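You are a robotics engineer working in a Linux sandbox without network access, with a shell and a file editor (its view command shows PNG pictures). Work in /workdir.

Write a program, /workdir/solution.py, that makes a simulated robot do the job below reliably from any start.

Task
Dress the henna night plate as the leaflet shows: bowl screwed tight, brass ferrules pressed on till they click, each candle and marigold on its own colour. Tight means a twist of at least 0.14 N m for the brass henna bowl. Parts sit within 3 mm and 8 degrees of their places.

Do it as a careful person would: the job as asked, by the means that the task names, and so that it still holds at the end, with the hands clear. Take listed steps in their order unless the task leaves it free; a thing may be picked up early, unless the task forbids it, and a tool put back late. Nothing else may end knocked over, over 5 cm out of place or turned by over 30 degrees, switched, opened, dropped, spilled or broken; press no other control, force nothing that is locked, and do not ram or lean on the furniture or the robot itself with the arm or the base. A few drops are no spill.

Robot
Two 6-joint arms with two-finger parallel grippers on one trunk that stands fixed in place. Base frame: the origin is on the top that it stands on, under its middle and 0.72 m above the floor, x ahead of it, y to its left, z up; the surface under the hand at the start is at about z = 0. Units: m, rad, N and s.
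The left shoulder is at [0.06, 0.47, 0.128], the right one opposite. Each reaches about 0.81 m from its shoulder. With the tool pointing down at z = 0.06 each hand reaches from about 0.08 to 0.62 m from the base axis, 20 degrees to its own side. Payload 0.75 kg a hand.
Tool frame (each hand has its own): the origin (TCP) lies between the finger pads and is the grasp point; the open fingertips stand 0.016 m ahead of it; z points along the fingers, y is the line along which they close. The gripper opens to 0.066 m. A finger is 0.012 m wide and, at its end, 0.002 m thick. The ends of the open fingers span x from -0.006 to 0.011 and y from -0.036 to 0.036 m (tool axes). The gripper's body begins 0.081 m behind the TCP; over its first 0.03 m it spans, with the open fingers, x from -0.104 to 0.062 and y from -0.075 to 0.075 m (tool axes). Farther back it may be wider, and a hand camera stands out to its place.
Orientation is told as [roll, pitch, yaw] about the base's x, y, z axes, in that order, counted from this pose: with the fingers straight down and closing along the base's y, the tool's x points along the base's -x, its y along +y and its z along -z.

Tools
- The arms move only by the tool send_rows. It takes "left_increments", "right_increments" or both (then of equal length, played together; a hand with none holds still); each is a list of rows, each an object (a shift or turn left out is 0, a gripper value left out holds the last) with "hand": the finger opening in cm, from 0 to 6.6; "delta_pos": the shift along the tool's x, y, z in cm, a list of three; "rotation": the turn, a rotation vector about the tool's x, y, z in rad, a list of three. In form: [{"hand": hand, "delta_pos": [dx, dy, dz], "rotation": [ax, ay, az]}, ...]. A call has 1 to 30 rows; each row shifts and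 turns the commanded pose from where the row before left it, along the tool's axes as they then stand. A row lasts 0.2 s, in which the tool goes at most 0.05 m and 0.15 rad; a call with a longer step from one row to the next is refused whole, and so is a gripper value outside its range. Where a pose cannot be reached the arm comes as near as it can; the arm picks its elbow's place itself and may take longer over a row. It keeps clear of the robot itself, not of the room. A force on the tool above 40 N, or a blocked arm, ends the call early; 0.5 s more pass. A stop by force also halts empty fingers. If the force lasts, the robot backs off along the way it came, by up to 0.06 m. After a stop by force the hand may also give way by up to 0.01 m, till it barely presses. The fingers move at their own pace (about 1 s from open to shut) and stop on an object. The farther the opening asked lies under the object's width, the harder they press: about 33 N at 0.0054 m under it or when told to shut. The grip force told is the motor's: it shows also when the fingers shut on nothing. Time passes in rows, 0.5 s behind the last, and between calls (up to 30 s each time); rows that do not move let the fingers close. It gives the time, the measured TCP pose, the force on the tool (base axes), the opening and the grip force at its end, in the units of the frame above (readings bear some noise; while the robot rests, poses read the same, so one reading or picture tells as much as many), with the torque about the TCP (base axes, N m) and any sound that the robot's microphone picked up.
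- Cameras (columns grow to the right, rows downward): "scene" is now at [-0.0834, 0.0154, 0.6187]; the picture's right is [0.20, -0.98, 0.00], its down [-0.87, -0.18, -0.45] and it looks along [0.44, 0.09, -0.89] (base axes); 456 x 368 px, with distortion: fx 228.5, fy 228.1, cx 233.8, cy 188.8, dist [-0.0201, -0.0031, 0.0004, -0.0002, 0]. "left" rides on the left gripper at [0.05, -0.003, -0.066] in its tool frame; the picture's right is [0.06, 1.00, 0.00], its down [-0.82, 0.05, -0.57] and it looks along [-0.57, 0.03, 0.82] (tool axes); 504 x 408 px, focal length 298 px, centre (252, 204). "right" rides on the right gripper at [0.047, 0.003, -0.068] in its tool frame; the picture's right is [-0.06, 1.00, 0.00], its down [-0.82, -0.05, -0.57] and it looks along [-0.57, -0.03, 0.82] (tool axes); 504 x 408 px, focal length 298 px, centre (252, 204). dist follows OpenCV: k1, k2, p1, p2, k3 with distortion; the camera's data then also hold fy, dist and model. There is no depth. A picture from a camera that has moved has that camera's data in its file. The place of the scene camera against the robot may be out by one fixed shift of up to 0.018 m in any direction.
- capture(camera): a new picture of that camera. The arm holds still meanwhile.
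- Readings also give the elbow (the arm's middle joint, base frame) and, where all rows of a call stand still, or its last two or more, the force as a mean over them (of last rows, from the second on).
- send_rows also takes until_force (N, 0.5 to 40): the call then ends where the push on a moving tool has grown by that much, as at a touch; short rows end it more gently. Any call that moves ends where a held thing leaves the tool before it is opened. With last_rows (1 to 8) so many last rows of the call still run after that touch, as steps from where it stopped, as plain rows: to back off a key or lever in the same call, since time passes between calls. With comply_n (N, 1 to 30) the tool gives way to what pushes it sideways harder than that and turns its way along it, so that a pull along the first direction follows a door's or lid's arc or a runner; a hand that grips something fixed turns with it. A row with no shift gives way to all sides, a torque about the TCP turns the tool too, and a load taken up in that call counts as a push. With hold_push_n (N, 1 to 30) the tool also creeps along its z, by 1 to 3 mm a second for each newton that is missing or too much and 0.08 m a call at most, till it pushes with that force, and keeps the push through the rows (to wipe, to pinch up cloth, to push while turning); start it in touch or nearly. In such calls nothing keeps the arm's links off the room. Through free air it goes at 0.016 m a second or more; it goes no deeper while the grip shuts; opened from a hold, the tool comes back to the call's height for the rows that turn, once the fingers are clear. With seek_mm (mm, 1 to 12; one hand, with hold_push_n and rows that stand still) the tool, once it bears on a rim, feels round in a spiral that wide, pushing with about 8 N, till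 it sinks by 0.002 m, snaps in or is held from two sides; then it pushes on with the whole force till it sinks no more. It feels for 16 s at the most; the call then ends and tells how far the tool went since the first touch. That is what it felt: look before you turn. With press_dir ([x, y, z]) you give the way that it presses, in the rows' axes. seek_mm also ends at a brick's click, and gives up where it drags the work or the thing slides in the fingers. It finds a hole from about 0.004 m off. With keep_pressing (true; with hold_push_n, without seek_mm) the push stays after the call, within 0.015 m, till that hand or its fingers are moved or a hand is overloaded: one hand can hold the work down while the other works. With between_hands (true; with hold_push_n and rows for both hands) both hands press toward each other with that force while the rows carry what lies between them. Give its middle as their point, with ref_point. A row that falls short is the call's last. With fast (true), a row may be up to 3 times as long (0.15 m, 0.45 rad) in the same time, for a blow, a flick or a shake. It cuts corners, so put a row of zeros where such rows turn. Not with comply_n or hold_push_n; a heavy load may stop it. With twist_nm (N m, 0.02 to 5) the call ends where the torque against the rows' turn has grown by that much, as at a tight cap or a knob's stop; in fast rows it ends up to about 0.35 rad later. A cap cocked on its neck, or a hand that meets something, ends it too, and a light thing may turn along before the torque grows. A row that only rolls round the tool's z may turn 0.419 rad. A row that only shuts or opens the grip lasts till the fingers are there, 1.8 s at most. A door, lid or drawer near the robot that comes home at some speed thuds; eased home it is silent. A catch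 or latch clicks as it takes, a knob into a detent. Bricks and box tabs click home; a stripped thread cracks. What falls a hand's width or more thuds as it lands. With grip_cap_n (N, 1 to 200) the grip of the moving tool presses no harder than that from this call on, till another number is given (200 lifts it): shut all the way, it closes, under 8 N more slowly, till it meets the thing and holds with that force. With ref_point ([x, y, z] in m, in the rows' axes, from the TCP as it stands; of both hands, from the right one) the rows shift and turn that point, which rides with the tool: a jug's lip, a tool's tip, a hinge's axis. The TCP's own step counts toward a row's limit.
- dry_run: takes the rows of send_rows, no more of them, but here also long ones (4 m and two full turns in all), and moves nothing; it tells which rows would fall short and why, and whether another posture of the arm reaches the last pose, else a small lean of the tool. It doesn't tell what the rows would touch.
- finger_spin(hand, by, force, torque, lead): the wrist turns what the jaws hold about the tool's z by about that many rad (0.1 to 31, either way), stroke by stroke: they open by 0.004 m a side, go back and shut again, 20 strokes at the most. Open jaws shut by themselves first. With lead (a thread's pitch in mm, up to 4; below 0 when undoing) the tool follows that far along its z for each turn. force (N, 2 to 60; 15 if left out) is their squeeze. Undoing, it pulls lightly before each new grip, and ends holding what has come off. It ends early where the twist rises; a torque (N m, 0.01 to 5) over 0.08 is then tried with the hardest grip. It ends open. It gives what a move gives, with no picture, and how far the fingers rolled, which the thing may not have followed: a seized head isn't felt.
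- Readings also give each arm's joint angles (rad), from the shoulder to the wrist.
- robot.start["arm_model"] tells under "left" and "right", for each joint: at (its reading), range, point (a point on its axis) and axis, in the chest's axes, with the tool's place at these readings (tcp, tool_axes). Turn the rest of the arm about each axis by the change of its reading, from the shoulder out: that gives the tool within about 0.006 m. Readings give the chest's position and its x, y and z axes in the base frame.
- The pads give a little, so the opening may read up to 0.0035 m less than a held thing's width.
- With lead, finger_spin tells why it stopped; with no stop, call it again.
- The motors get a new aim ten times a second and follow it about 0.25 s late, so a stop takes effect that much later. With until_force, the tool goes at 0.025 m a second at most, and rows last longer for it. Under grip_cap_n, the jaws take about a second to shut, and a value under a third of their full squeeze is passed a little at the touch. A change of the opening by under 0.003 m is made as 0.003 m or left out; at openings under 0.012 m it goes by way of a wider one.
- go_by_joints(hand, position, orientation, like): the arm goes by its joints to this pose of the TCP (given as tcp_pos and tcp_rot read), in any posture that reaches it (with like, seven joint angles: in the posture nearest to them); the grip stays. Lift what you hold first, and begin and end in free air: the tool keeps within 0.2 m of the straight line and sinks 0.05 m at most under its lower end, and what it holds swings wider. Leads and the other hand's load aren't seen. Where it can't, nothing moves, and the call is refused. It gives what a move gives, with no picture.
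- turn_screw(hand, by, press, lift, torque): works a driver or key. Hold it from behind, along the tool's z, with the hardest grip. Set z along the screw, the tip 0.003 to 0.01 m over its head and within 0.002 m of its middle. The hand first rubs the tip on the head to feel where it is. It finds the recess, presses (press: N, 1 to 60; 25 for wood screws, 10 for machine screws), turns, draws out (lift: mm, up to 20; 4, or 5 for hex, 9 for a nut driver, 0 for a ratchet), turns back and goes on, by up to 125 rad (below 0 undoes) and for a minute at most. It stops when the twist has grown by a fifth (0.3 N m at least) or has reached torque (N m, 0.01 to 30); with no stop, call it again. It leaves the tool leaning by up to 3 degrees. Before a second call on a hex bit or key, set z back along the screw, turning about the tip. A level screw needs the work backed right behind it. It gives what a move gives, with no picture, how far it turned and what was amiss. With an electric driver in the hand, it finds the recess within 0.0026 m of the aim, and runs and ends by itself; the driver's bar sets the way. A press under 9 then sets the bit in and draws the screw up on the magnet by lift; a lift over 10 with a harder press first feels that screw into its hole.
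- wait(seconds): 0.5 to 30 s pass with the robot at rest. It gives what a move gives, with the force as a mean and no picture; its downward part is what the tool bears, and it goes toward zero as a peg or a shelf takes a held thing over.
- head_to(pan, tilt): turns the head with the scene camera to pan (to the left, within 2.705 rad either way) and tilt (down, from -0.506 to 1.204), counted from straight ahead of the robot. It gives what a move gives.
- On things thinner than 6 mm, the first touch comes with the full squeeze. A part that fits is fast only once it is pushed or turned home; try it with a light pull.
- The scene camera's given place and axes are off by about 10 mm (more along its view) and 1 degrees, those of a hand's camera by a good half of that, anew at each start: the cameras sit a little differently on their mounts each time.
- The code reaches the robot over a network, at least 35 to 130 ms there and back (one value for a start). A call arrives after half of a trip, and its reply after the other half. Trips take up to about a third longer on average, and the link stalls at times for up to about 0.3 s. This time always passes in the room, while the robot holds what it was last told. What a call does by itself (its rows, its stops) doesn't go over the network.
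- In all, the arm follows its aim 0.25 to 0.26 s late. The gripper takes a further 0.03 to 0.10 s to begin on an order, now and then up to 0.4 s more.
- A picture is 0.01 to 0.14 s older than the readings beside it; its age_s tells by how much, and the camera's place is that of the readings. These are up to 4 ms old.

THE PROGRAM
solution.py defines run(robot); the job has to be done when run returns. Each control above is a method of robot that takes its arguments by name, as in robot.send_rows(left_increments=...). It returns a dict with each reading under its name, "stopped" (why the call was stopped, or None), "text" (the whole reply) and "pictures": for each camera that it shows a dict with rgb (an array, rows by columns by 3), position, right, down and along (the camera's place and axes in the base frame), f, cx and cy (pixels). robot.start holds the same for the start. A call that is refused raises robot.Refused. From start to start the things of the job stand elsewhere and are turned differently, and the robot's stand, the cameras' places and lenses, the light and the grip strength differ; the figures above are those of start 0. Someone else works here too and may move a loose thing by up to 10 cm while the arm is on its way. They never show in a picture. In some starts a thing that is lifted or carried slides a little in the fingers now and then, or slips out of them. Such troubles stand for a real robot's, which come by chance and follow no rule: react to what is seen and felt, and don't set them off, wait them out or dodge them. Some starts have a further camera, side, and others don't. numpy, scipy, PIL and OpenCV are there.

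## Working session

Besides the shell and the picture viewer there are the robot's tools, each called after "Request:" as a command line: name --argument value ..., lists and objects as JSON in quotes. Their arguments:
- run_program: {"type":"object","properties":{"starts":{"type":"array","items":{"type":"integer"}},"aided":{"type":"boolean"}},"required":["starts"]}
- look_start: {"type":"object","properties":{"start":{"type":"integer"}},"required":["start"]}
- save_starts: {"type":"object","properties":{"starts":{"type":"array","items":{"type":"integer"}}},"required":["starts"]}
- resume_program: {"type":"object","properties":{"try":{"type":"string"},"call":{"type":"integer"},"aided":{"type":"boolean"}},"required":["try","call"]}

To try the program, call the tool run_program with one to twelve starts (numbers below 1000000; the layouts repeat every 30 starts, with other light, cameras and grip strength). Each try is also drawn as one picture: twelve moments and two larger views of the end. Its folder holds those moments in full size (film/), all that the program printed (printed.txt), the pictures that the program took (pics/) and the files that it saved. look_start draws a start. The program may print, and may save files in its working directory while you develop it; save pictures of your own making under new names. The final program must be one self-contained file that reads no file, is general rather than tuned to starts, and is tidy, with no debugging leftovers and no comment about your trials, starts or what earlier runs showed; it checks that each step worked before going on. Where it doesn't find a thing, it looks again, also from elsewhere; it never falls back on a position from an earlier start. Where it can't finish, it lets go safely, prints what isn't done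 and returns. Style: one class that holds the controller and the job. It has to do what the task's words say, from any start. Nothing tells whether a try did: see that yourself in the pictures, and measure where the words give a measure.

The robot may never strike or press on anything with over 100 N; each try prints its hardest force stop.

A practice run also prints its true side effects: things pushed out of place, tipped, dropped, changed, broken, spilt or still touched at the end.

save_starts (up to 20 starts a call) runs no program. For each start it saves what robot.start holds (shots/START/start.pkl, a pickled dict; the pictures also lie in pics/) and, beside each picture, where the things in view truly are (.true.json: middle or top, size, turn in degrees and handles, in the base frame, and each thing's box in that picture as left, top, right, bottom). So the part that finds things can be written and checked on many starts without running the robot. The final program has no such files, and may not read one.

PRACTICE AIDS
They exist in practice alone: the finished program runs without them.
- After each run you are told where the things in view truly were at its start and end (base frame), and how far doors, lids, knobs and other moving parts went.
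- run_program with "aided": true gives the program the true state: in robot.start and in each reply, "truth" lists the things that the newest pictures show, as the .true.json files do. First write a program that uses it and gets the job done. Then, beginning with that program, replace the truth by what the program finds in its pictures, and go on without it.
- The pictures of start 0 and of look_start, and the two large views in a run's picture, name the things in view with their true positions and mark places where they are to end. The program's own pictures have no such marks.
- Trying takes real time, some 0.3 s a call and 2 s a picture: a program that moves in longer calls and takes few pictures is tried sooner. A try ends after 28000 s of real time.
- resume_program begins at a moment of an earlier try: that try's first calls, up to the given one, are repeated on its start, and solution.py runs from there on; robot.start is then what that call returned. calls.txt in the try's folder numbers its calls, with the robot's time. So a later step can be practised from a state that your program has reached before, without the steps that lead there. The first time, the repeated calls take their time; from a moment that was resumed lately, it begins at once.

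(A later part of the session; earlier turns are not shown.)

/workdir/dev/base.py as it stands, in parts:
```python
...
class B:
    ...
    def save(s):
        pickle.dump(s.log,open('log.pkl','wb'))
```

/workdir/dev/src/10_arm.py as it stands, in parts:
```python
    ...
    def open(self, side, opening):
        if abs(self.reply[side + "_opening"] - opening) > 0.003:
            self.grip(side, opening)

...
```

Request:
run_program --starts '[30,31,32,33,34,35,36,37,38,39]'

```text
start 30: the program ran to its end; ended at 1482 s after 965 calls; force stops 0; side effects: none; picture: runs/034_start30/film.png
truly, at the start (base frame, m): henna night plate middle [0.331, 0.043, 0.011], turned -94.0 degrees; candle middle [0.385, -0.195, 0.039], turned 180.0 degrees; plastic marigold middle [0.036, 0.092, 0.018], turned -154.0 degrees; candle middle [0.445, -0.195, 0.039], turned 180.0 degrees; plastic marigold middle [0.361, 0.214, 0.018], turned 175.0 degrees; candle middle [0.385, -0.255, 0.039], turned 180.0 degrees; plastic marigold middle [0.185, 0.327, 0.018], turned 64.0 degrees; candle middle [0.445, -0.255, 0.039], turned 180.0 degrees; plastic marigold middle [0.281, 0.379, 0.018], turned 12.0 degrees; brass henna bowl middle [0.435, 0.299, 0.025], turned 15.0 degrees; candle ferrule middle [0.139, -0.102, 0.013], turned -135.0 degrees; candle ferrule middle [0.576, -0.224, 0.013], turned 172.0 degrees; candle ferrule middle [0.314, -0.164, 0.013], turned -8.0 degrees; candle ferrule middle [0.045, -0.084, 0.013], turned 168.0 degrees; leaflet middle [0.613, 0.029, 0.133], turned -91.0 degrees; lac bangle middle [0.32, -0.445, 0.006], turned -90.0 degrees
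truly, at the end (base frame, m): henna night plate middle [0.327, 0.045, 0.011], turned -96.0 degrees; candle middle [0.381, -0.022, 0.058], turned -171.0 degrees; plastic marigold middle [0.318, -0.043, 0.024], turned 114.0 degrees; candle middle [0.26, -0.01, 0.058], turned -141.0 degrees; plastic marigold middle [0.414, 0.036, 0.024], turned 56.0 degrees; candle middle [0.272, 0.112, 0.058], turned -135.0 degrees; plastic marigold middle [0.336, 0.132, 0.024], turned 148.0 degrees; candle middle [0.393, 0.099, 0.058], turned -113.0 degrees; plastic marigold middle [0.239, 0.053, 0.024], turned 54.0 degrees; brass henna bowl middle [0.327, 0.045, 0.029], turned -21.0 degrees; candle ferrule middle [0.381, -0.022, 0.021], turned 73.0 degrees; candle ferrule middle [0.26, -0.01, 0.021], turned 17.0 degrees; candle ferrule middle [0.272, 0.111, 0.021], turned -129.0 degrees; candle ferrule middle [0.393, 0.099, 0.021], turned 105.0 degrees; lac bangle middle [0.32, -0.445, 0.006], turned -90.0 degrees; lac bangle middle [0.225, -0.445, 0.006], turned -90.0 degrees
The plate is dressed.

start 31: the program ran to its end; ended at 1343 s after 917 calls; force stops 0; side effects: none; picture: runs/034_start31/film.png
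truly, at the start (base frame, m): henna night plate middle [0.33, 0.058, 0.011], turned -76.0 degrees; candle middle [0.385, -0.195, 0.039], turned 180.0 degrees; plastic marigold middle [0.024, 0.109, 0.018], turned -53.0 degrees; candle middle [0.445, -0.195, 0.039], turned 180.0 degrees; plastic marigold middle [0.104, 0.299, 0.018], turned 69.0 degrees; candle middle [0.385, -0.255, 0.039], turned 180.0 degrees; plastic marigold middle [0.118, 0.207, 0.018], turned -28.0 degrees; candle middle [0.445, -0.255, 0.039], turned 180.0 degrees; plastic marigold middle [0.486, 0.334, 0.018], turned 156.0 degrees; brass henna bowl middle [0.321, 0.372, 0.025], turned -98.0 degrees; candle ferrule middle [0.243, -0.21, 0.013], turned -83.0 degrees; candle ferrule middle [0.208, -0.281, 0.013], turned -150.0 degrees; candle ferrule middle [0.143, -0.074, 0.013], turned 41.0 degrees; candle ferrule middle [0.048, -0.101, 0.013], turned 27.0 degrees; leaflet middle [0.606, 0.051, 0.133], turned -91.0 degrees; lac bangle middle [0.32, -0.445, 0.006], turned -90.0 degrees
truly, at the end (base frame, m): henna night plate middle [0.326, 0.059, 0.011], turned -78.0 degrees; candle middle [0.254, 0.106, 0.058], turned -158.0 degrees; plastic marigold middle [0.308, 0.145, 0.024], turned -7.0 degrees; candle middle [0.373, 0.132, 0.058], turned -114.0 degrees; plastic marigold middle [0.24, 0.041, 0.024], turned -91.0 degrees; candle middle [0.398, 0.013, 0.058], turned -149.0 degrees; plastic marigold middle [0.344, -0.026, 0.024], turned -22.0 degrees; candle middle [0.279, -0.013, 0.058], turned -144.0 degrees; plastic marigold middle [0.412, 0.077, 0.024], turned 4.0 degrees; brass henna bowl middle [0.326, 0.059, 0.029], turned -137.0 degrees; candle ferrule middle [0.373,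 0.131, 0.021], turned -117.0 degrees; candle ferrule middle [0.254, 0.106, 0.021], turned 37.0 degrees; candle ferrule middle [0.279, -0.013, 0.021], turned -48.0 degrees; candle ferrule middle [0.398, 0.012, 0.021], turned -42.0 degrees; lac bangle middle [0.32, -0.445, 0.006], turned -90.0 degrees; lac bangle middle [0.225, -0.445, 0.006], turned -90.0 degrees
The plate is dressed.

start 32: the program ran to its end; ended at 1396 s after 1003 calls; force stops 0; side effects: none; picture: runs/034_start32/film.png
truly, at the start (base frame, m): henna night plate middle [0.221, 0.092, 0.011], turned -1.0 degrees; candle middle [0.385, -0.095, 0.039], turned 180.0 degrees; plastic marigold middle [0.249, 0.06, 0.022], turned -100.0 degrees; candle middle [0.445, -0.095, 0.039], turned 180.0 degrees; plastic marigold middle [0.397, 0.233, 0.018], turned 35.0 degrees; candle middle [0.385, -0.155, 0.039], turned 180.0 degrees; plastic marigold middle [0.395, 0.091, 0.018], turned -30.0 degrees; candle middle [0.445, -0.155, 0.039], turned 180.0 degrees; plastic marigold middle [0.124, 0.271, 0.018], turned 121.0 degrees; brass henna bowl middle [0.352, 0.431, 0.025], turned 41.0 degrees; candle ferrule middle [0.221, -0.253, 0.013], turned 91.0 degrees; candle ferrule middle [0.312, -0.26, 0.013], turned 17.0 degrees; candle ferrule middle [0.4, -0.221, 0.013], turned 96.0 degrees; candle ferrule middle [0.122, -0.17, 0.013], turned -58.0 degrees; leaflet middle [0.589, 0.205, 0.133], turned -89.0 degrees; lac bangle middle [0.32, -0.345, 0.006], turned -90.0 degrees
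truly, at the end (base frame, m): henna night plate middle [0.221, 0.1, 0.011], turned -1.0 degrees; candle middle [0.159, 0.041, 0.058], turned -144.0 degrees; plastic marigold middle [0.309, 0.099, 0.024], turned 40.0 degrees; candle middle [0.161, 0.162, 0.058], turned -116.0 degrees; plastic marigold middle [0.219, 0.012, 0.024], turned 110.0 degrees; candle middle [0.283, 0.16, 0.058], turned 154.0 degrees; plastic marigold middle [0.133, 0.102, 0.024], turned -21.0 degrees; candle middle [0.28, 0.039, 0.058], turned -151.0 degrees; plastic marigold middle [0.222, 0.188, 0.024], turned 5.0 degrees; brass henna bowl middle [0.221, 0.1, 0.029], turned -20.0 degrees; candle ferrule middle [0.28, 0.038, 0.021], turned 11.0 degrees; candle ferrule middle [0.283, 0.16, 0.021], turned 80.0 degrees; candle ferrule middle [0.161, 0.162, 0.021], turned 121.0 degrees; candle ferrule middle [0.159, 0.041, 0.021], turned -66.0 degrees; kara bangle middle [0.32, -0.44, 0.008], turned -90.0 degrees; lac bangle middle [0.225, -0.44, 0.006], turned -90.0 degrees
Trying again: the marigold doesn't sit in its place
The plate is dressed.

start 33: the program ran to its end; ended at 1416 s after 973 calls; force stops 0; side effects: none; picture: runs/034_start33/film.png
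truly, at the start (base frame, m): henna night plate middle [0.245, 0.022, 0.011], turned 173.0 degrees; candle middle [0.385, -0.195, 0.039], turned 180.0 degrees; plastic marigold middle [0.247, 0.361, 0.018], turned -114.0 degrees; candle middle [0.445, -0.195, 0.039], turned 180.0 degrees; plastic marigold middle [0.361, 0.18, 0.018], turned -103.0 degrees; candle middle [0.385, -0.255, 0.039], turned 180.0 degrees; plastic marigold middle [0.174, 0.292, 0.018], turned 131.0 degrees; candle middle [0.445, -0.255, 0.039], turned 180.0 degrees; plastic marigold middle [0.129, 0.213, 0.018], turned -90.0 degrees; brass henna bowl middle [0.379, 0.374, 0.025], turned -44.0 degrees; candle ferrule middle [0.475, -0.356, 0.013], turned 28.0 degrees; candle ferrule middle [0.275, -0.29, 0.013], turned 105.0 degrees; candle ferrule middle [0.436, -0.105, 0.013], turned 56.0 degrees; candle ferrule middle [0.39, -0.362, 0.013], turned 92.0 degrees; leaflet middle [0.609, 0.054, 0.133], turned -94.0 degrees; lac bangle middle [0.32, -0.445, 0.006], turned -90.0 degrees
truly, at the end (base frame, m): henna night plate middle [0.244, 0.017, 0.011], turned 175.0 degrees; candle middle [0.178, -0.038, 0.058], turned -157.0 degrees; plastic marigold middle [0.156, 0.025, 0.024], turned -27.0 degrees; candle middle [0.189, 0.083, 0.058], turned -145.0 degrees; plastic marigold middle [0.236, -0.07, 0.024], turned 31.0 degrees; candle middle [0.31, 0.072, 0.058], turned -106.0 degrees; plastic marigold middle [0.332, 0.01, 0.024], turned -45.0 degrees; candle middle [0.299, -0.049, 0.058], turned -150.0 degrees; plastic marigold middle [0.252, 0.105, 0.024], turned -161.0 degrees; brass henna bowl middle [0.244, 0.017, 0.029], turned -94.0 degrees; candle ferrule middle [0.178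, -0.038, 0.021], turned -64.0 degrees; candle ferrule middle [0.299, -0.049, 0.021], turned 110.0 degrees; candle ferrule middle [0.31, 0.072, 0.021], turned -21.0 degrees; candle ferrule middle [0.189, 0.083, 0.021], turned 14.0 degrees; lac bangle middle [0.32, -0.445, 0.006], turned -90.0 degrees; lac bangle middle [0.225, -0.445, 0.006], turned -90.0 degrees
The plate is dressed.

start 34: the program ran to its end; ended at 1446 s after 1036 calls; force stops 0; side effects: none; picture: runs/034_start34/film.png
truly, at the start (base frame, m): henna night plate middle [0.277, 0.028, 0.011], turned -88.0 degrees; candle middle [0.385, -0.195, 0.039], turned -180.0 degrees; plastic marigold middle [0.246, 0.435, 0.018], turned 29.0 degrees; candle middle [0.445, -0.195, 0.039], turned -180.0 degrees; plastic marigold middle [0.348, 0.353, 0.018], turned -8.0 degrees; candle middle [0.385, -0.255, 0.039], turned -180.0 degrees; plastic marigold middle [0.085, 0.099, 0.018], turned 86.0 degrees; candle middle [0.445, -0.255, 0.039], turned -180.0 degrees; plastic marigold middle [0.437, 0.38, 0.018], turned 74.0 degrees; brass henna bowl middle [0.05, 0.242, 0.025], turned 33.0 degrees; candle ferrule middle [0.141, -0.259, 0.013], turned -130.0 degrees; candle ferrule middle [0.317, -0.154, 0.013], turned 108.0 degrees; candle ferrule middle [0.37, 0.2, 0.013], turned -29.0 degrees; candle ferrule middle [0.263, -0.217, 0.013], turned -75.0 degrees; leaflet middle [0.614, -0.014, 0.133], turned -89.0 degrees
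truly, at the end (base frame, m): henna night plate middle [0.274, 0.034, 0.011], turned -86.0 degrees; candle middle [0.338, -0.023, 0.058], turned -167.0 degrees; plastic marigold middle [0.268, 0.121, 0.024], turned 47.0 degrees; candle middle [0.217, -0.031, 0.058], turned -141.0 degrees; plastic marigold middle [0.361, 0.039, 0.024], turned -22.0 degrees; candle middle [0.209, 0.09, 0.058], turned -151.0 degrees; plastic marigold middle [0.279, -0.054, 0.024], turned 64.0 degrees; candle middle [0.33, 0.099, 0.058], turned -98.0 degrees; plastic marigold middle [0.186, 0.029, 0.024], turned 133.0 degrees; brass henna bowl middle [0.274, 0.034, 0.029], turned 62.0 degrees; candle ferrule middle [0.217, -0.031, 0.021], turned -86.0 degrees; candle ferrule middle [0.338, -0.023, 0.021], turned -120.0 degrees; candle ferrule middle [0.33, 0.098, 0.021], turned -10.0 degrees; candle ferrule middle [0.209, 0.091, 0.021], turned -24.0 degrees; lac bangle middle [0.32, -0.445, 0.006], turned -90.0 degrees; lac bangle middle [0.225, -0.445, 0.006], turned -90.0 degrees
Trying again: the marigold doesn't go into its place
The plate is dressed.

start 35: the program ran to its end; ended at 1368 s after 941 calls; force stops 0; side effects: none; picture: runs/034_start35/film.png
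truly, at the start (base frame, m): henna night plate middle [0.302, 0.116, 0.011], turned -90.0 degrees; candle middle [0.385, -0.095, 0.039], turned -180.0 degrees; plastic marigold middle [0.378, 0.465, 0.018], turned 170.0 degrees; candle middle [0.445, -0.095, 0.039], turned -180.0 degrees; plastic marigold middle [0.102, 0.209, 0.018], turned -26.0 degrees; candle middle [0.385, -0.155, 0.039], turned -180.0 degrees; plastic marigold middle [0.468, 0.356, 0.018], turned -39.0 degrees; candle middle [0.445, -0.155, 0.039], turned -180.0 degrees; plastic marigold middle [0.403, 0.306, 0.018], turned 67.0 degrees; brass henna bowl middle [0.292, 0.523, 0.025], turned -99.0 degrees; candle ferrule middle [0.197, -0.206, 0.013], turned 84.0 degrees; candle ferrule middle [0.472, -0.003, 0.013], turned -52.0 degrees; candle ferrule middle [0.12, -0.198, 0.013], turned -168.0 degrees; candle ferrule middle [0.339, -0.13, 0.013], turned 35.0 degrees; leaflet middle [0.619, 0.144, 0.133], turned -90.0 degrees; lac bangle middle [0.32, -0.345, 0.006], turned -90.0 degrees
truly, at the end (base frame, m): henna night plate middle [0.297, 0.121, 0.011], turned -89.0 degrees; candle middle [0.236, 0.181, 0.058], turned -162.0 degrees; plastic marigold middle [0.296, 0.209, 0.024], turned 127.0 degrees; candle middle [0.237, 0.059, 0.058], turned -150.0 degrees; plastic marigold middle [0.385, 0.122, 0.024], turned -79.0 degrees; candle middle [0.359, 0.06, 0.058], turned -165.0 degrees; plastic marigold middle [0.298, 0.033, 0.024], turned 69.0 degrees; candle middle [0.357, 0.182, 0.058], turned -128.0 degrees; plastic marigold middle [0.209, 0.12, 0.024], turned 42.0 degrees; brass henna bowl middle [0.297, 0.121, 0.029], turned -168.0 degrees; candle ferrule middle [0.359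, 0.061, 0.021], turned 28.0 degrees; candle ferrule middle [0.237, 0.059, 0.021], turned -96.0 degrees; candle ferrule middle [0.236, 0.181, 0.021], turned -142.0 degrees; candle ferrule middle [0.357, 0.182, 0.021], turned 71.0 degrees; kara bangle middle [0.32, -0.44, 0.008], turned -90.0 degrees; lac bangle middle [0.225, -0.44, 0.006], turned -90.0 degrees
The plate is dressed.

start 36: the program ran to its end; ended at 1394 s after 952 calls; force stops 0; side effects: none; picture: runs/034_start36/film.png
truly, at the start (base frame, m): henna night plate middle [0.324, 0.023, 0.011], turned -85.0 degrees; candle middle [0.385, -0.195, 0.039], turned 180.0 degrees; plastic marigold middle [0.402, 0.331, 0.018], turned -147.0 degrees; candle middle [0.445, -0.195, 0.039], turned 180.0 degrees; plastic marigold middle [0.086, 0.21, 0.018], turned -6.0 degrees; candle middle [0.385, -0.255, 0.039], turned 180.0 degrees; plastic marigold middle [0.189, 0.254, 0.016], turned -139.0 degrees; candle middle [0.445, -0.255, 0.039], turned 180.0 degrees; plastic marigold middle [0.32, 0.388, 0.018], turned -81.0 degrees; brass henna bowl middle [0.42, 0.215, 0.025], turned 57.0 degrees; candle ferrule middle [0.109, 0.134, 0.013], turned -103.0 degrees; candle ferrule middle [0.287, -0.26, 0.013], turned 158.0 degrees; candle ferrule middle [0.129, -0.046, 0.013], turned -122.0 degrees; candle ferrule middle [0.333, -0.327, 0.013], turned 94.0 degrees; leaflet middle [0.622, 0.002, 0.133], turned -87.0 degrees; lac bangle middle [0.32, -0.445, 0.006], turned -90.0 degrees
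truly, at the end (base frame, m): henna night plate middle [0.319, 0.026, 0.011], turned -84.0 degrees; candle middle [0.253, 0.08, 0.058], turned -150.0 degrees; plastic marigold middle [0.311, 0.113, 0.024], turned -171.0 degrees; candle middle [0.374, 0.092, 0.058], turned -108.0 degrees; plastic marigold middle [0.407, 0.034, 0.024], turned -3.0 degrees; candle middle [0.387, -0.029, 0.058], turned -158.0 degrees; plastic marigold middle [0.328, -0.062, 0.024], turned 5.0 degrees; candle middle [0.265, -0.041, 0.058], turned -144.0 degrees; plastic marigold middle [0.232, 0.017, 0.024], turned -5.0 degrees; brass henna bowl middle [0.319, 0.026, 0.029], turned 38.0 degrees; candle ferrule middle [0.374, 0.092, 0.021], turned 30.0 degrees; candle ferrule middle [0.386, -0.029, 0.021], turned 79.0 degrees; candle ferrule middle [0.265, -0.041, 0.021], turned -16.0 degrees; candle ferrule middle [0.253, 0.08, 0.021], turned 13.0 degrees; lac bangle middle [0.32, -0.445, 0.006], turned -90.0 degrees; lac bangle middle [0.225, -0.445, 0.006], turned -90.0 degrees
Trying again: stopped in row 4 (left hand): the held thing left the tool; the commanded pose is now the measured one
The plate is dressed.

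start 37: the program ran to its end; ended at 1564 s after 1058 calls; force stops 0; side effects: none; picture: runs/034_start37/film.png
truly, at the start (base frame, m): henna night plate middle [0.229, -0.008, 0.011], turned -93.0 degrees; candle middle [0.385, -0.195, 0.039], turned 180.0 degrees; plastic marigold middle [0.442, 0.39, 0.018], turned -15.0 degrees; candle middle [0.445, -0.195, 0.039], turned 180.0 degrees; plastic marigold middle [0.438, -0.014, 0.018], turned -112.0 degrees; candle middle [0.385, -0.255, 0.039], turned 180.0 degrees; plastic marigold middle [0.37, 0.339, 0.018], turned 3.0 degrees; candle middle [0.445, -0.255, 0.039], turned 180.0 degrees; plastic marigold middle [0.212, 0.187, 0.018], turned 83.0 degrees; brass henna bowl middle [0.121, 0.314, 0.025], turned -179.0 degrees; candle ferrule middle [0.44, -0.304, 0.013], turned 44.0 degrees; candle ferrule middle [0.167, -0.271, 0.013], turned -174.0 degrees; candle ferrule middle [0.442, -0.11, 0.013], turned 123.0 degrees; candle ferrule middle [0.295, -0.23, 0.013], turned -34.0 degrees; leaflet middle [0.613, 0.036, 0.133], turned -86.0 degrees; lac bangle middle [0.32, -0.445, 0.006], turned -90.0 degrees
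truly, at the end (base frame, m): henna night plate middle [0.228, -0.014, 0.011], turned -92.0 degrees; candle middle [0.287, -0.076, 0.058], turned -169.0 degrees; plastic marigold middle [0.23, 0.074, 0.024], turned -151.0 degrees; candle middle [0.165, -0.073, 0.058], turned -136.0 degrees; plastic marigold middle [0.14, -0.012, 0.024], turned -94.0 degrees; candle middle [0.169, 0.048, 0.058], turned 176.0 degrees; plastic marigold middle [0.225, -0.102, 0.024], turned -58.0 degrees; candle middle [0.29, 0.045, 0.058], turned -66.0 degrees; plastic marigold middle [0.316, -0.016, 0.024], turned 176.0 degrees; brass henna bowl middle [0.228, -0.014, 0.029], turned 179.0 degrees; candle ferrule middle [0.165, -0.073, 0.021], turned -107.0 degrees; candle ferrule middle [0.169, 0.049, 0.021], turned -93.0 degrees; candle ferrule middle [0.287, -0.076, 0.021], turned 166.0 degrees; candle ferrule middle [0.29, 0.045, 0.021], turned 178.0 degrees; lac bangle middle [0.32, -0.445, 0.006], turned -90.0 degrees; lac bangle middle [0.225, -0.445, 0.006], turned -90.0 degrees
Trying again: stopped in row 4 (right hand): the held thing left the tool; the commanded pose is now the measured one
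The plate is dressed.

start 38: the program ran to its end; ended at 1522 s after 978 calls; force stops 0; side effects: none; picture: runs/034_start38/film.png
truly, at the start (base frame, m): henna night plate middle [0.231, -0.006, 0.011], turned -20.0 degrees; candle middle [0.385, -0.195, 0.039], turned -180.0 degrees; plastic marigold middle [0.421, 0.425, 0.018], turned 89.0 degrees; candle middle [0.445, -0.195, 0.039], turned -180.0 degrees; plastic marigold middle [0.437, 0.369, 0.018], turned -145.0 degrees; candle middle [0.385, -0.255, 0.039], turned -180.0 degrees; plastic marigold middle [0.393, 0.214, 0.018], turned -126.0 degrees; candle middle [0.445, -0.255, 0.039], turned -180.0 degrees; plastic marigold middle [0.103, 0.202, 0.018], turned -121.0 degrees; brass henna bowl middle [0.196, 0.423, 0.025], turned 114.0 degrees; candle ferrule middle [0.26, -0.289, 0.013], turned -152.0 degrees; candle ferrule middle [0.116, -0.237, 0.013], turned 134.0 degrees; candle ferrule middle [0.423, 0.092, 0.013], turned -90.0 degrees; candle ferrule middle [0.557, -0.316, 0.013], turned -75.0 degrees; lac bangle middle [0.32, -0.445, 0.006], turned -90.0 degrees; kara bangle middle [0.32, -0.54, 0.008], turned -90.0 degrees
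truly, at the end (base frame, m): henna night plate middle [0.226, -0.004, 0.011], turned -19.0 degrees; candle middle [0.304, 0.033, 0.058], turned -134.0 degrees; plastic marigold middle [0.144, 0.025, 0.024], turned 125.0 degrees; candle middle [0.189, 0.074, 0.058], turned -169.0 degrees; plastic marigold middle [0.197, -0.087, 0.024], turned -99.0 degrees; candle middle [0.149, -0.041, 0.058], turned -134.0 degrees; plastic marigold middle [0.309, -0.033, 0.024], turned -175.0 degrees; candle middle [0.263, -0.081, 0.058], turned -149.0 degrees; plastic marigold middle [0.255, 0.079, 0.024], turned -89.0 degrees; brass henna bowl middle [0.226, -0.004, 0.029], turned 63.0 degrees; candle ferrule middle [0.263, -0.081, 0.021], turned -28.0 degrees; candle ferrule middle [0.189, 0.074, 0.021], turned -135.0 degrees; candle ferrule middle [0.149, -0.041, 0.021], turned -54.0 degrees; candle ferrule middle [0.304, 0.033, 0.021], turned 92.0 degrees; lac bangle middle [0.32, -0.445, 0.006], turned -90.0 degrees; lac bangle middle [0.225, -0.445, 0.006], turned -90.0 degrees
Trying again: stopped in row 6 (right hand): the held thing left the tool; the commanded pose is now the measured one
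Trying again: the ferrule isn't where it was
The plate is dressed.

start 39: the program ran to its end; ended at 1394 s after 984 calls; force stops 0; side effects: none; picture: runs/034_start39/film.png
truly, at the start (base frame, m): henna night plate middle [0.305, 0.025, 0.011], turned -90.0 degrees; candle middle [0.385, -0.195, 0.039], turned 180.0 degrees; plastic marigold middle [0.458, 0.372, 0.018], turned -93.0 degrees; candle middle [0.445, -0.195, 0.039], turned 180.0 degrees; plastic marigold middle [0.269, 0.38, 0.018], turned 26.0 degrees; candle middle [0.385, -0.255, 0.039], turned 180.0 degrees; plastic marigold middle [0.098, 0.139, 0.018], turned -62.0 degrees; candle middle [0.445, -0.255, 0.039], turned 180.0 degrees; plastic marigold middle [0.296, 0.185, 0.018], turned 126.0 degrees; brass henna bowl middle [0.389, 0.247, 0.025], turned -83.0 degrees; candle ferrule middle [0.302, -0.157, 0.013], turned -75.0 degrees; candle ferrule middle [0.352, -0.36, 0.013], turned 94.0 degrees; candle ferrule middle [0.143, -0.126, 0.013], turned -73.0 degrees; candle ferrule middle [0.157, -0.292, 0.013], turned 13.0 degrees; leaflet middle [0.612, 0.048, 0.133], turned -92.0 degrees; lac bangle middle [0.32, -0.445, 0.006], turned -90.0 degrees
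truly, at the end (base frame, m): henna night plate middle [0.305, 0.024, 0.011], turned -90.0 degrees; candle middle [0.366, -0.036, 0.058], turned -159.0 degrees; plastic marigold middle [0.305, 0.112, 0.024], turned -137.0 degrees; candle middle [0.244, -0.036, 0.058], turned -149.0 degrees; plastic marigold middle [0.393, 0.024, 0.024], turned -1.0 degrees; candle middle [0.244, 0.085, 0.058], turned -149.0 degrees; plastic marigold middle [0.305, -0.063, 0.024], turned -61.0 degrees; candle middle [0.365, 0.085, 0.058], turned -95.0 degrees; plastic marigold middle [0.217, 0.024, 0.024], turned -138.0 degrees; brass henna bowl middle [0.305, 0.024, 0.029], turned -112.0 degrees; candle ferrule middle [0.366, 0.085, 0.021], turned -169.0 degrees; candle ferrule middle [0.244, -0.037, 0.021], turned 11.0 degrees; candle ferrule middle [0.244, 0.085, 0.021], turned 16.0 degrees; candle ferrule middle [0.366, -0.036, 0.021], turned 4.0 degrees; lac bangle middle [0.32, -0.445, 0.006], turned -90.0 degrees; lac bangle middle [0.225, -0.445, 0.006], turned -90.0 degrees
Trying again: the ferrule doesn't go into its place
The plate is dressed.
```

View /workdir/runs/034_start32/film.png

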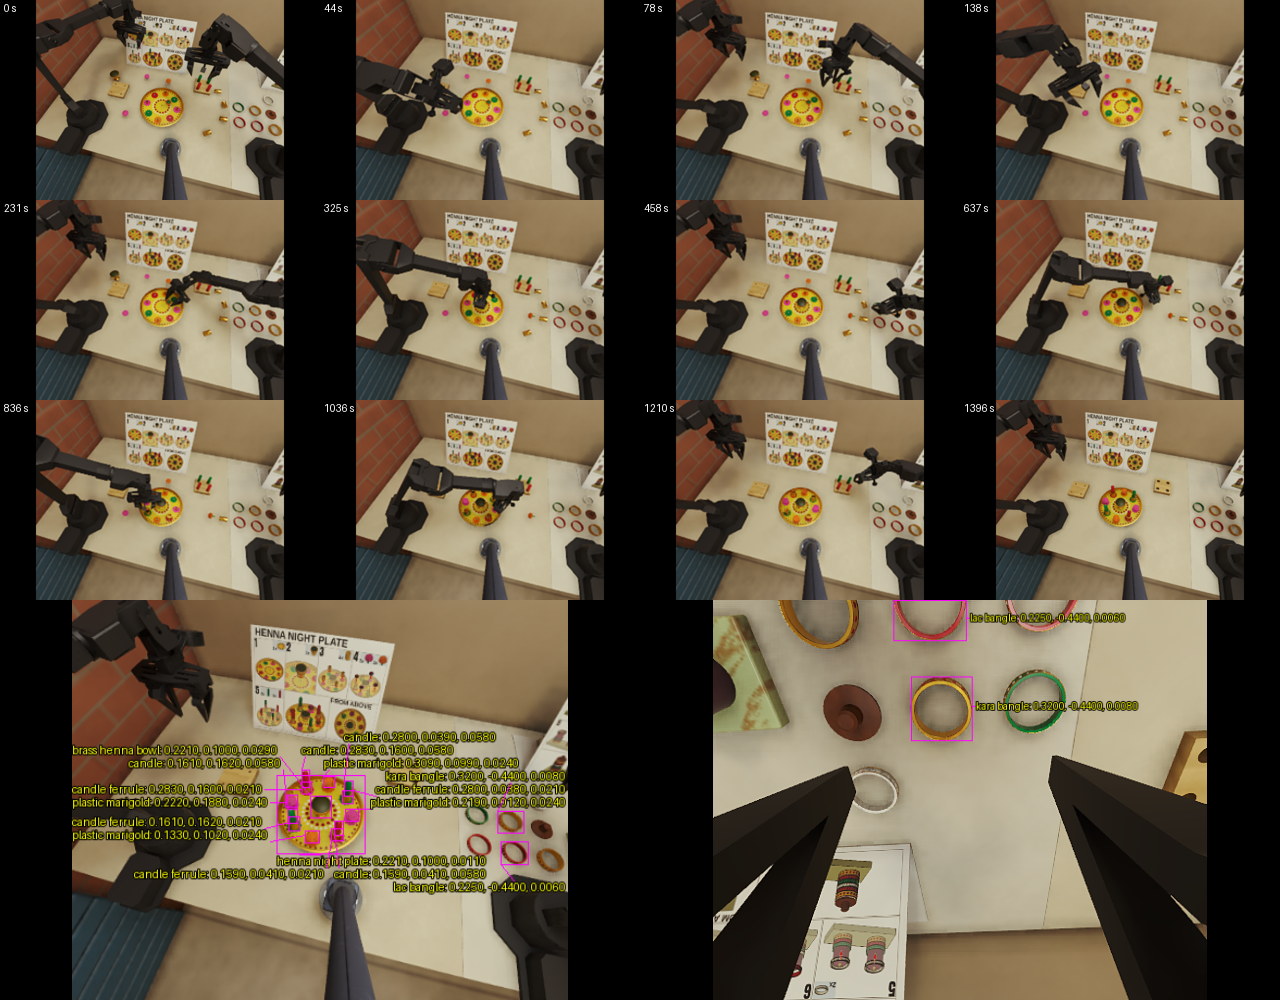

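```bash
cd /workdir && ls runs/034_start32 runs/034_start32/film && ls runs/034_start32/pics | tail -5 && tail -12 runs/034_start32/calls.txt | cut -c1-250; df -h /workdir | tail -1
```

```text
runs/034_start32:
calls.txt
film
film.png
pics
printed.txt
solution.py

runs/034_start32/film:
00_0s.png
01_44s.png
02_78s.png
03_138s.png
04_231s.png
05_325s.png
06_458s.png
07_637s.png
08_836s.png
09_1036s.png
10_1210s.png
11_1396s.png
991_right.png
994_right.json
994_right.png
997_right.json
997_right.png
992 1377.9 s send_rows
993 1379.7 s send_rows
994 1379.7 s capture
995 1381.1 s send_rows
996 1381.9 s go_by_joints
997 1386.5 s send_rows
998 1386.6 s capture
999 1388.6 s go_by_joints
1000 1390.8 s send_rows
1001 1390.9 s capture
1002 1392.0 s go_by_joints
1003 1395.8 s send_rows
/dev/vda        252G  7.3G   74G   9% /
```

```bash
cd /workdir && cat > dev/ends.py <<'E'
import sys,glob,re,os
from PIL import Image, ImageDraw
run=sys.argv[1]; starts=sys.argv[2:]
ims=[]
for s in starts:
    ps=sorted(glob.glob(f'runs/{run}_start{s}/pics/*.png'),key=lambda p:int(os.path.basename(p).split('_')[0]))
    im=Image.open(ps[-1]).convert('RGB'); ImageDraw.Draw(im).text((5,5),f'{s} {os.path.basename(ps[-1])}',fill=(0,0,255)); ims.append(im)
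cols=3 if len(ims)<=6 else 4
W,H=504,408
sh=Image.new('RGB',(W*cols,H*((len(ims)+cols-1)//cols)))
for i,im in enumerate(ims): sh.paste(im,(W*(i%cols),H*(i//cols)))
sh.save('dev/a.png')
E
python3 dev/ends.py 034 30 31 32 33 34 35 36 37 38 39
```

```text
(no output)
```

View /workdir/dev/a.png

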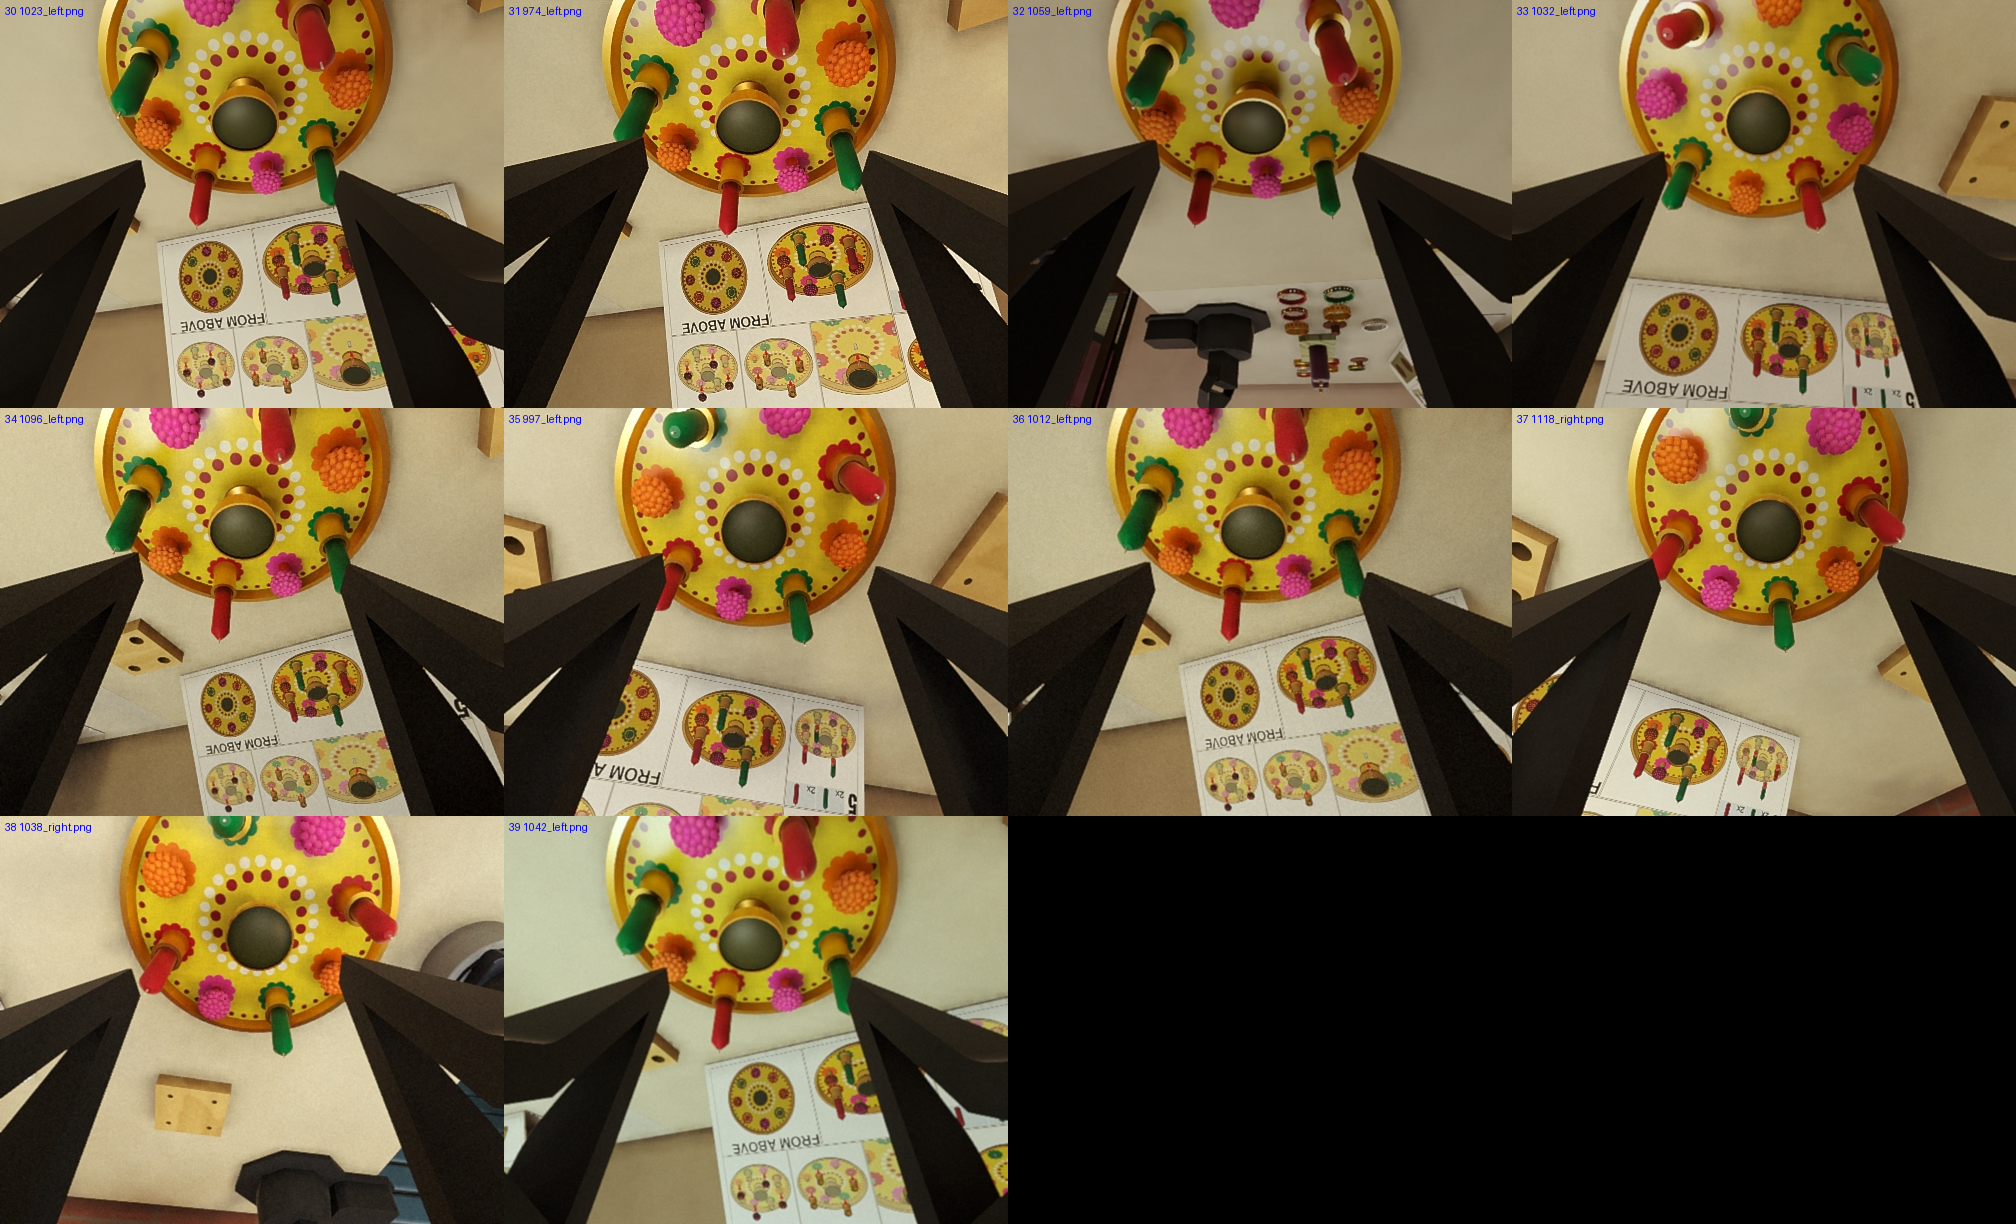

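```bash
cd /workdir && cat dev/sv.py; for s in 32 34 39; do echo "== $s"; awk '{print $4}' runs/034_start$s/calls.txt | sort | uniq -c | tr '\n' ' '; echo; grep -vE "^[0-9]+ [0-9.]+ s [a-z_]+$" runs/034_start$s/calls.txt | head -5; ls runs/034_start$s/pics/*.png | wc -l; done
```

```text
# sv.py run n1 n2 ... : show logged views (with held / nearest part overlay)
exec(open('/workdir/dev/off.py').read())
j,V,view=load('/workdir/runs/'+sys.argv[1]); a=sys.argv[2:]; ims=[]
sc=float(a.pop(0)[1:]) if a and a[0][0]=='s' else 0.75
if len(a)==1 and '-' in a[0]: lo,hi=map(int,a[0].split('-')); a=[d['n'] for d in V if lo<=d['n']<=hi]
for n in a:
    k=[i for i,d in enumerate(V) if d['n']==int(n)][0]; d=V[k]; v=view(d); im=v.raw.copy()
    todo=[(kind,pose,(255,255,0)) for kind,c,pose in d.get('parts',[]) if not(d['held'] and d['held'][0]==kind and np.linalg.norm(pose[:3,3]-v.tool[:3,3])<0.3)]
    if d['held']: todo.append((d['held'][0],v.tool@d['held'][2],(0,255,0)))
    for kind,pose,col in todo:
        if (pose[:3,3]-v.pose[:3,3])@v.pose[:3,2]>0.04:
            try: pts=j.outline(v,kind,pose)[0]
            except Exception: continue
            for p in j.project(v,carry(pose,pts)).round().astype(int):
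                if 0<=p[0]<504 and 0<=p[1]<408: im[p[1],p[0]]=col
    im=im[::-1,::-1].copy(); cv2.putText(im,f"{n} {d['side'][0]} {d['tag']}",(4,400),0,0.6,(0,0,255),2); ims.append(im)
sheet(ims,min(len(ims),int(1600/504/sc)),scale=sc)
== 32
    192 capture     441 go_by_joints     351 send_rows      19 wait 
196
== 34
    203 capture     442 go_by_joints     367 send_rows      24 wait 
206
== 39
    196 capture     436 go_by_joints     348 send_rows       4 wait 
199
```

```bash
cd /workdir && cat > dev/pv.py <<'E'
# pv.py run scale a-b : plain pictures of a try by number
import sys,glob,os
from PIL import Image, ImageDraw
run=sys.argv[1]; sc=float(sys.argv[2]); a=sys.argv[3:]
num=lambda p:int(os.path.basename(p).split('_')[0])
ps=sorted(glob.glob(f'runs/{run}/pics/*.png'),key=num)
if len(a)==1 and '-' in a[0]:
    lo,hi=map(int,a[0].split('-')); ps=[p for p in ps if lo<=num(p)<=hi]
else: ps=[p for p in ps if str(num(p)) in a]
W,H=int(504*sc),int(408*sc); cols=min(len(ps),1600//W)
sh=Image.new('RGB',(W*cols,H*((len(ps)+cols-1)//cols)))
for i,p in enumerate(ps):
    im=Image.open(p).convert('RGB').rotate(180).resize((W,H),Image.LANCZOS); ImageDraw.Draw(im).text((3,H-12),os.path.basename(p)[:-4],fill=(0,0,255)); sh.paste(im,(W*(i%cols),H*(i//cols)))
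sh.save('dev/a.png'); print(len(ps))
E
python3 dev/pv.py 034_start32 0.35 660-900
```

```text
46
```

View /workdir/dev/a.png

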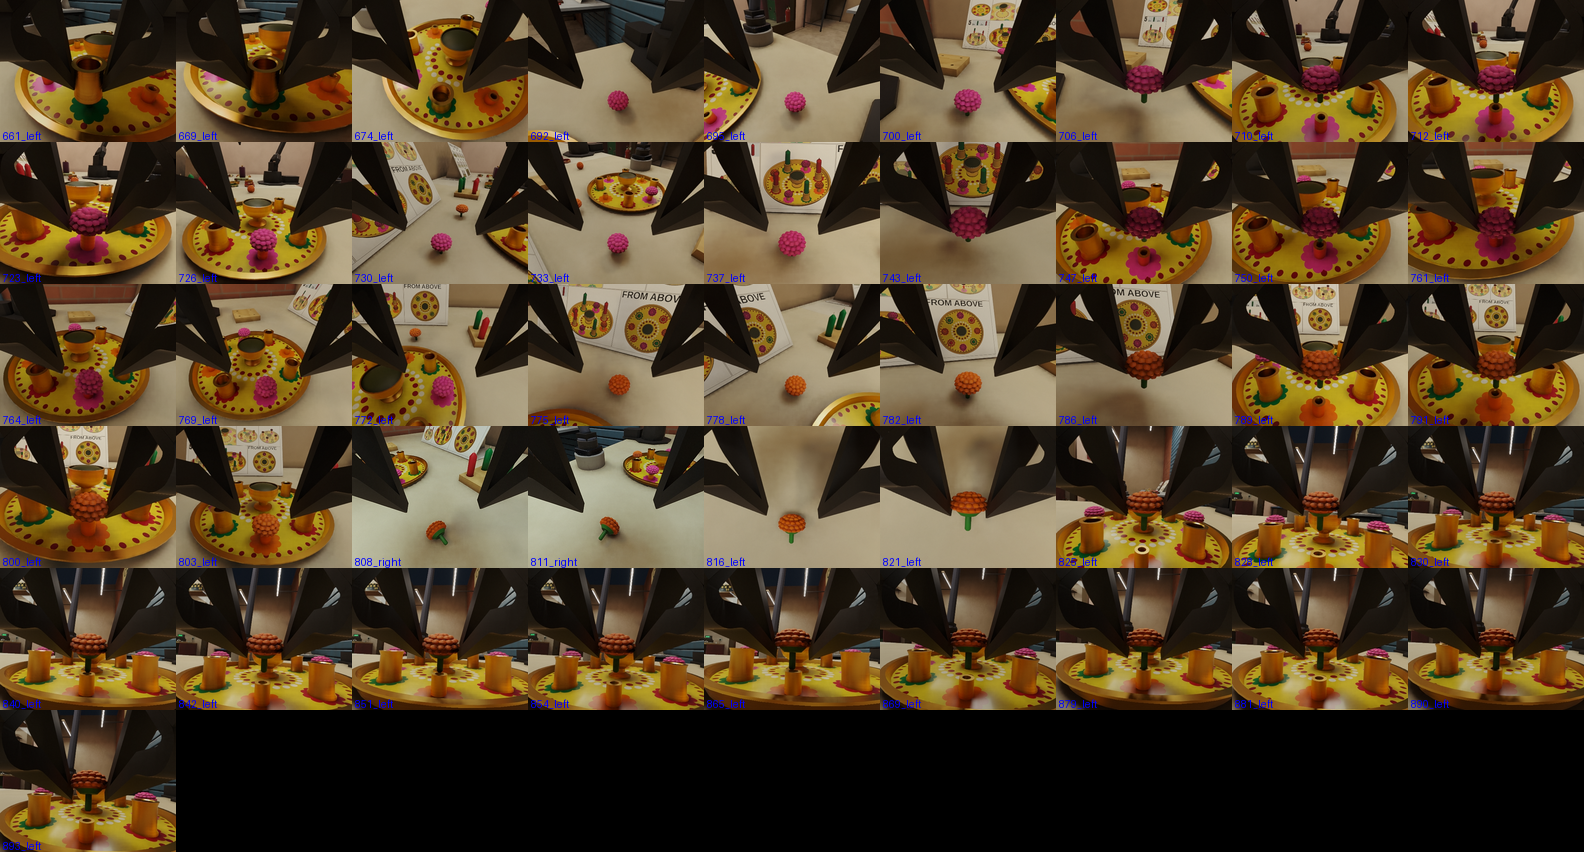

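```bash
cd /workdir && python3 dev/pv.py 034_start34 0.35 660-960
```

```text
61
```

View /workdir/dev/a.png

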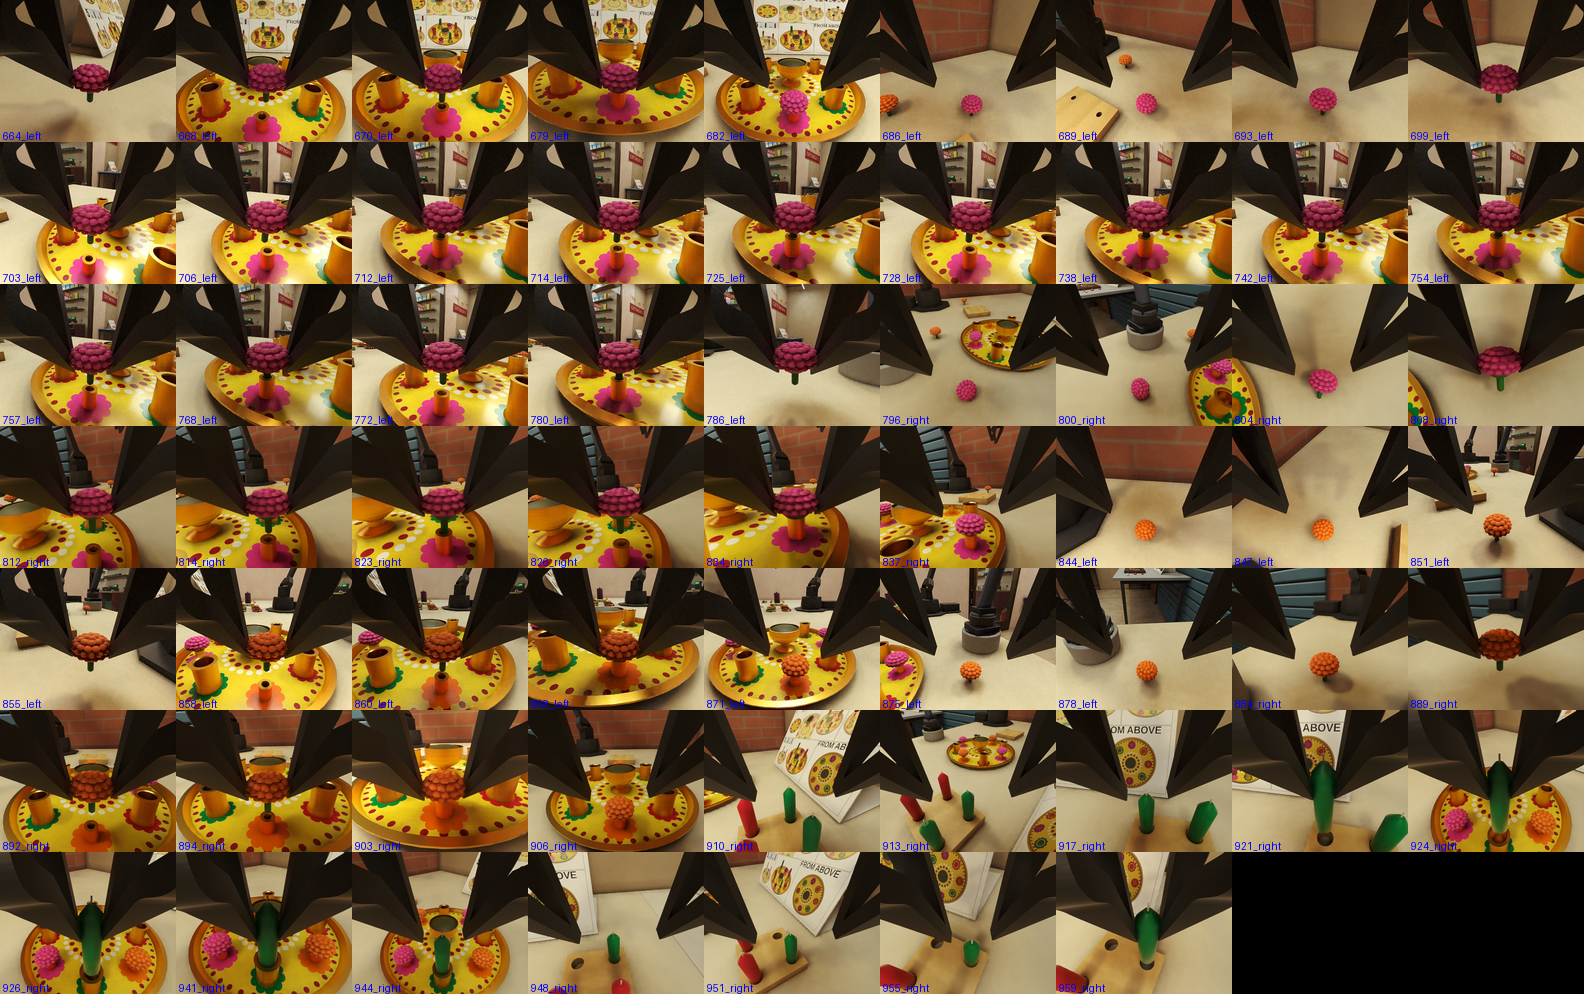

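```bash
cd /workdir && python3 - <<'E'
from PIL import Image, ImageDraw
def sheet(run,ns,box,row,sh):
    for i,n in enumerate(ns):
        im=Image.open(f'runs/{run}/pics/{n}_left.png').convert('RGB').rotate(180).crop(box).resize((260,390),Image.LANCZOS)
        ImageDraw.Draw(im).text((3,3),str(n),fill=(255,255,255)); sh.paste(im,(260*i,390*row))
sh=Image.new('RGB',(260*7,780))
sheet('034_start34',[706,712,725,738,754,768,780],(195,160,325,355),0,sh)
sheet('034_start32',[830,840,851,865,879,890,893],(195,160,325,355),1,sh)
sh.save('dev/a.png')
E
ls runs/034_start32/pics | sort -n | grep png | awk -F_ '$1>885 && $1<935' | tr '\n' ' '
```

```text
890_left.png 893_left.png 901_left.png 904_left.png 910_right.png 913_right.png 917_right.png 921_right.png 924_right.png 926_right.png 
```

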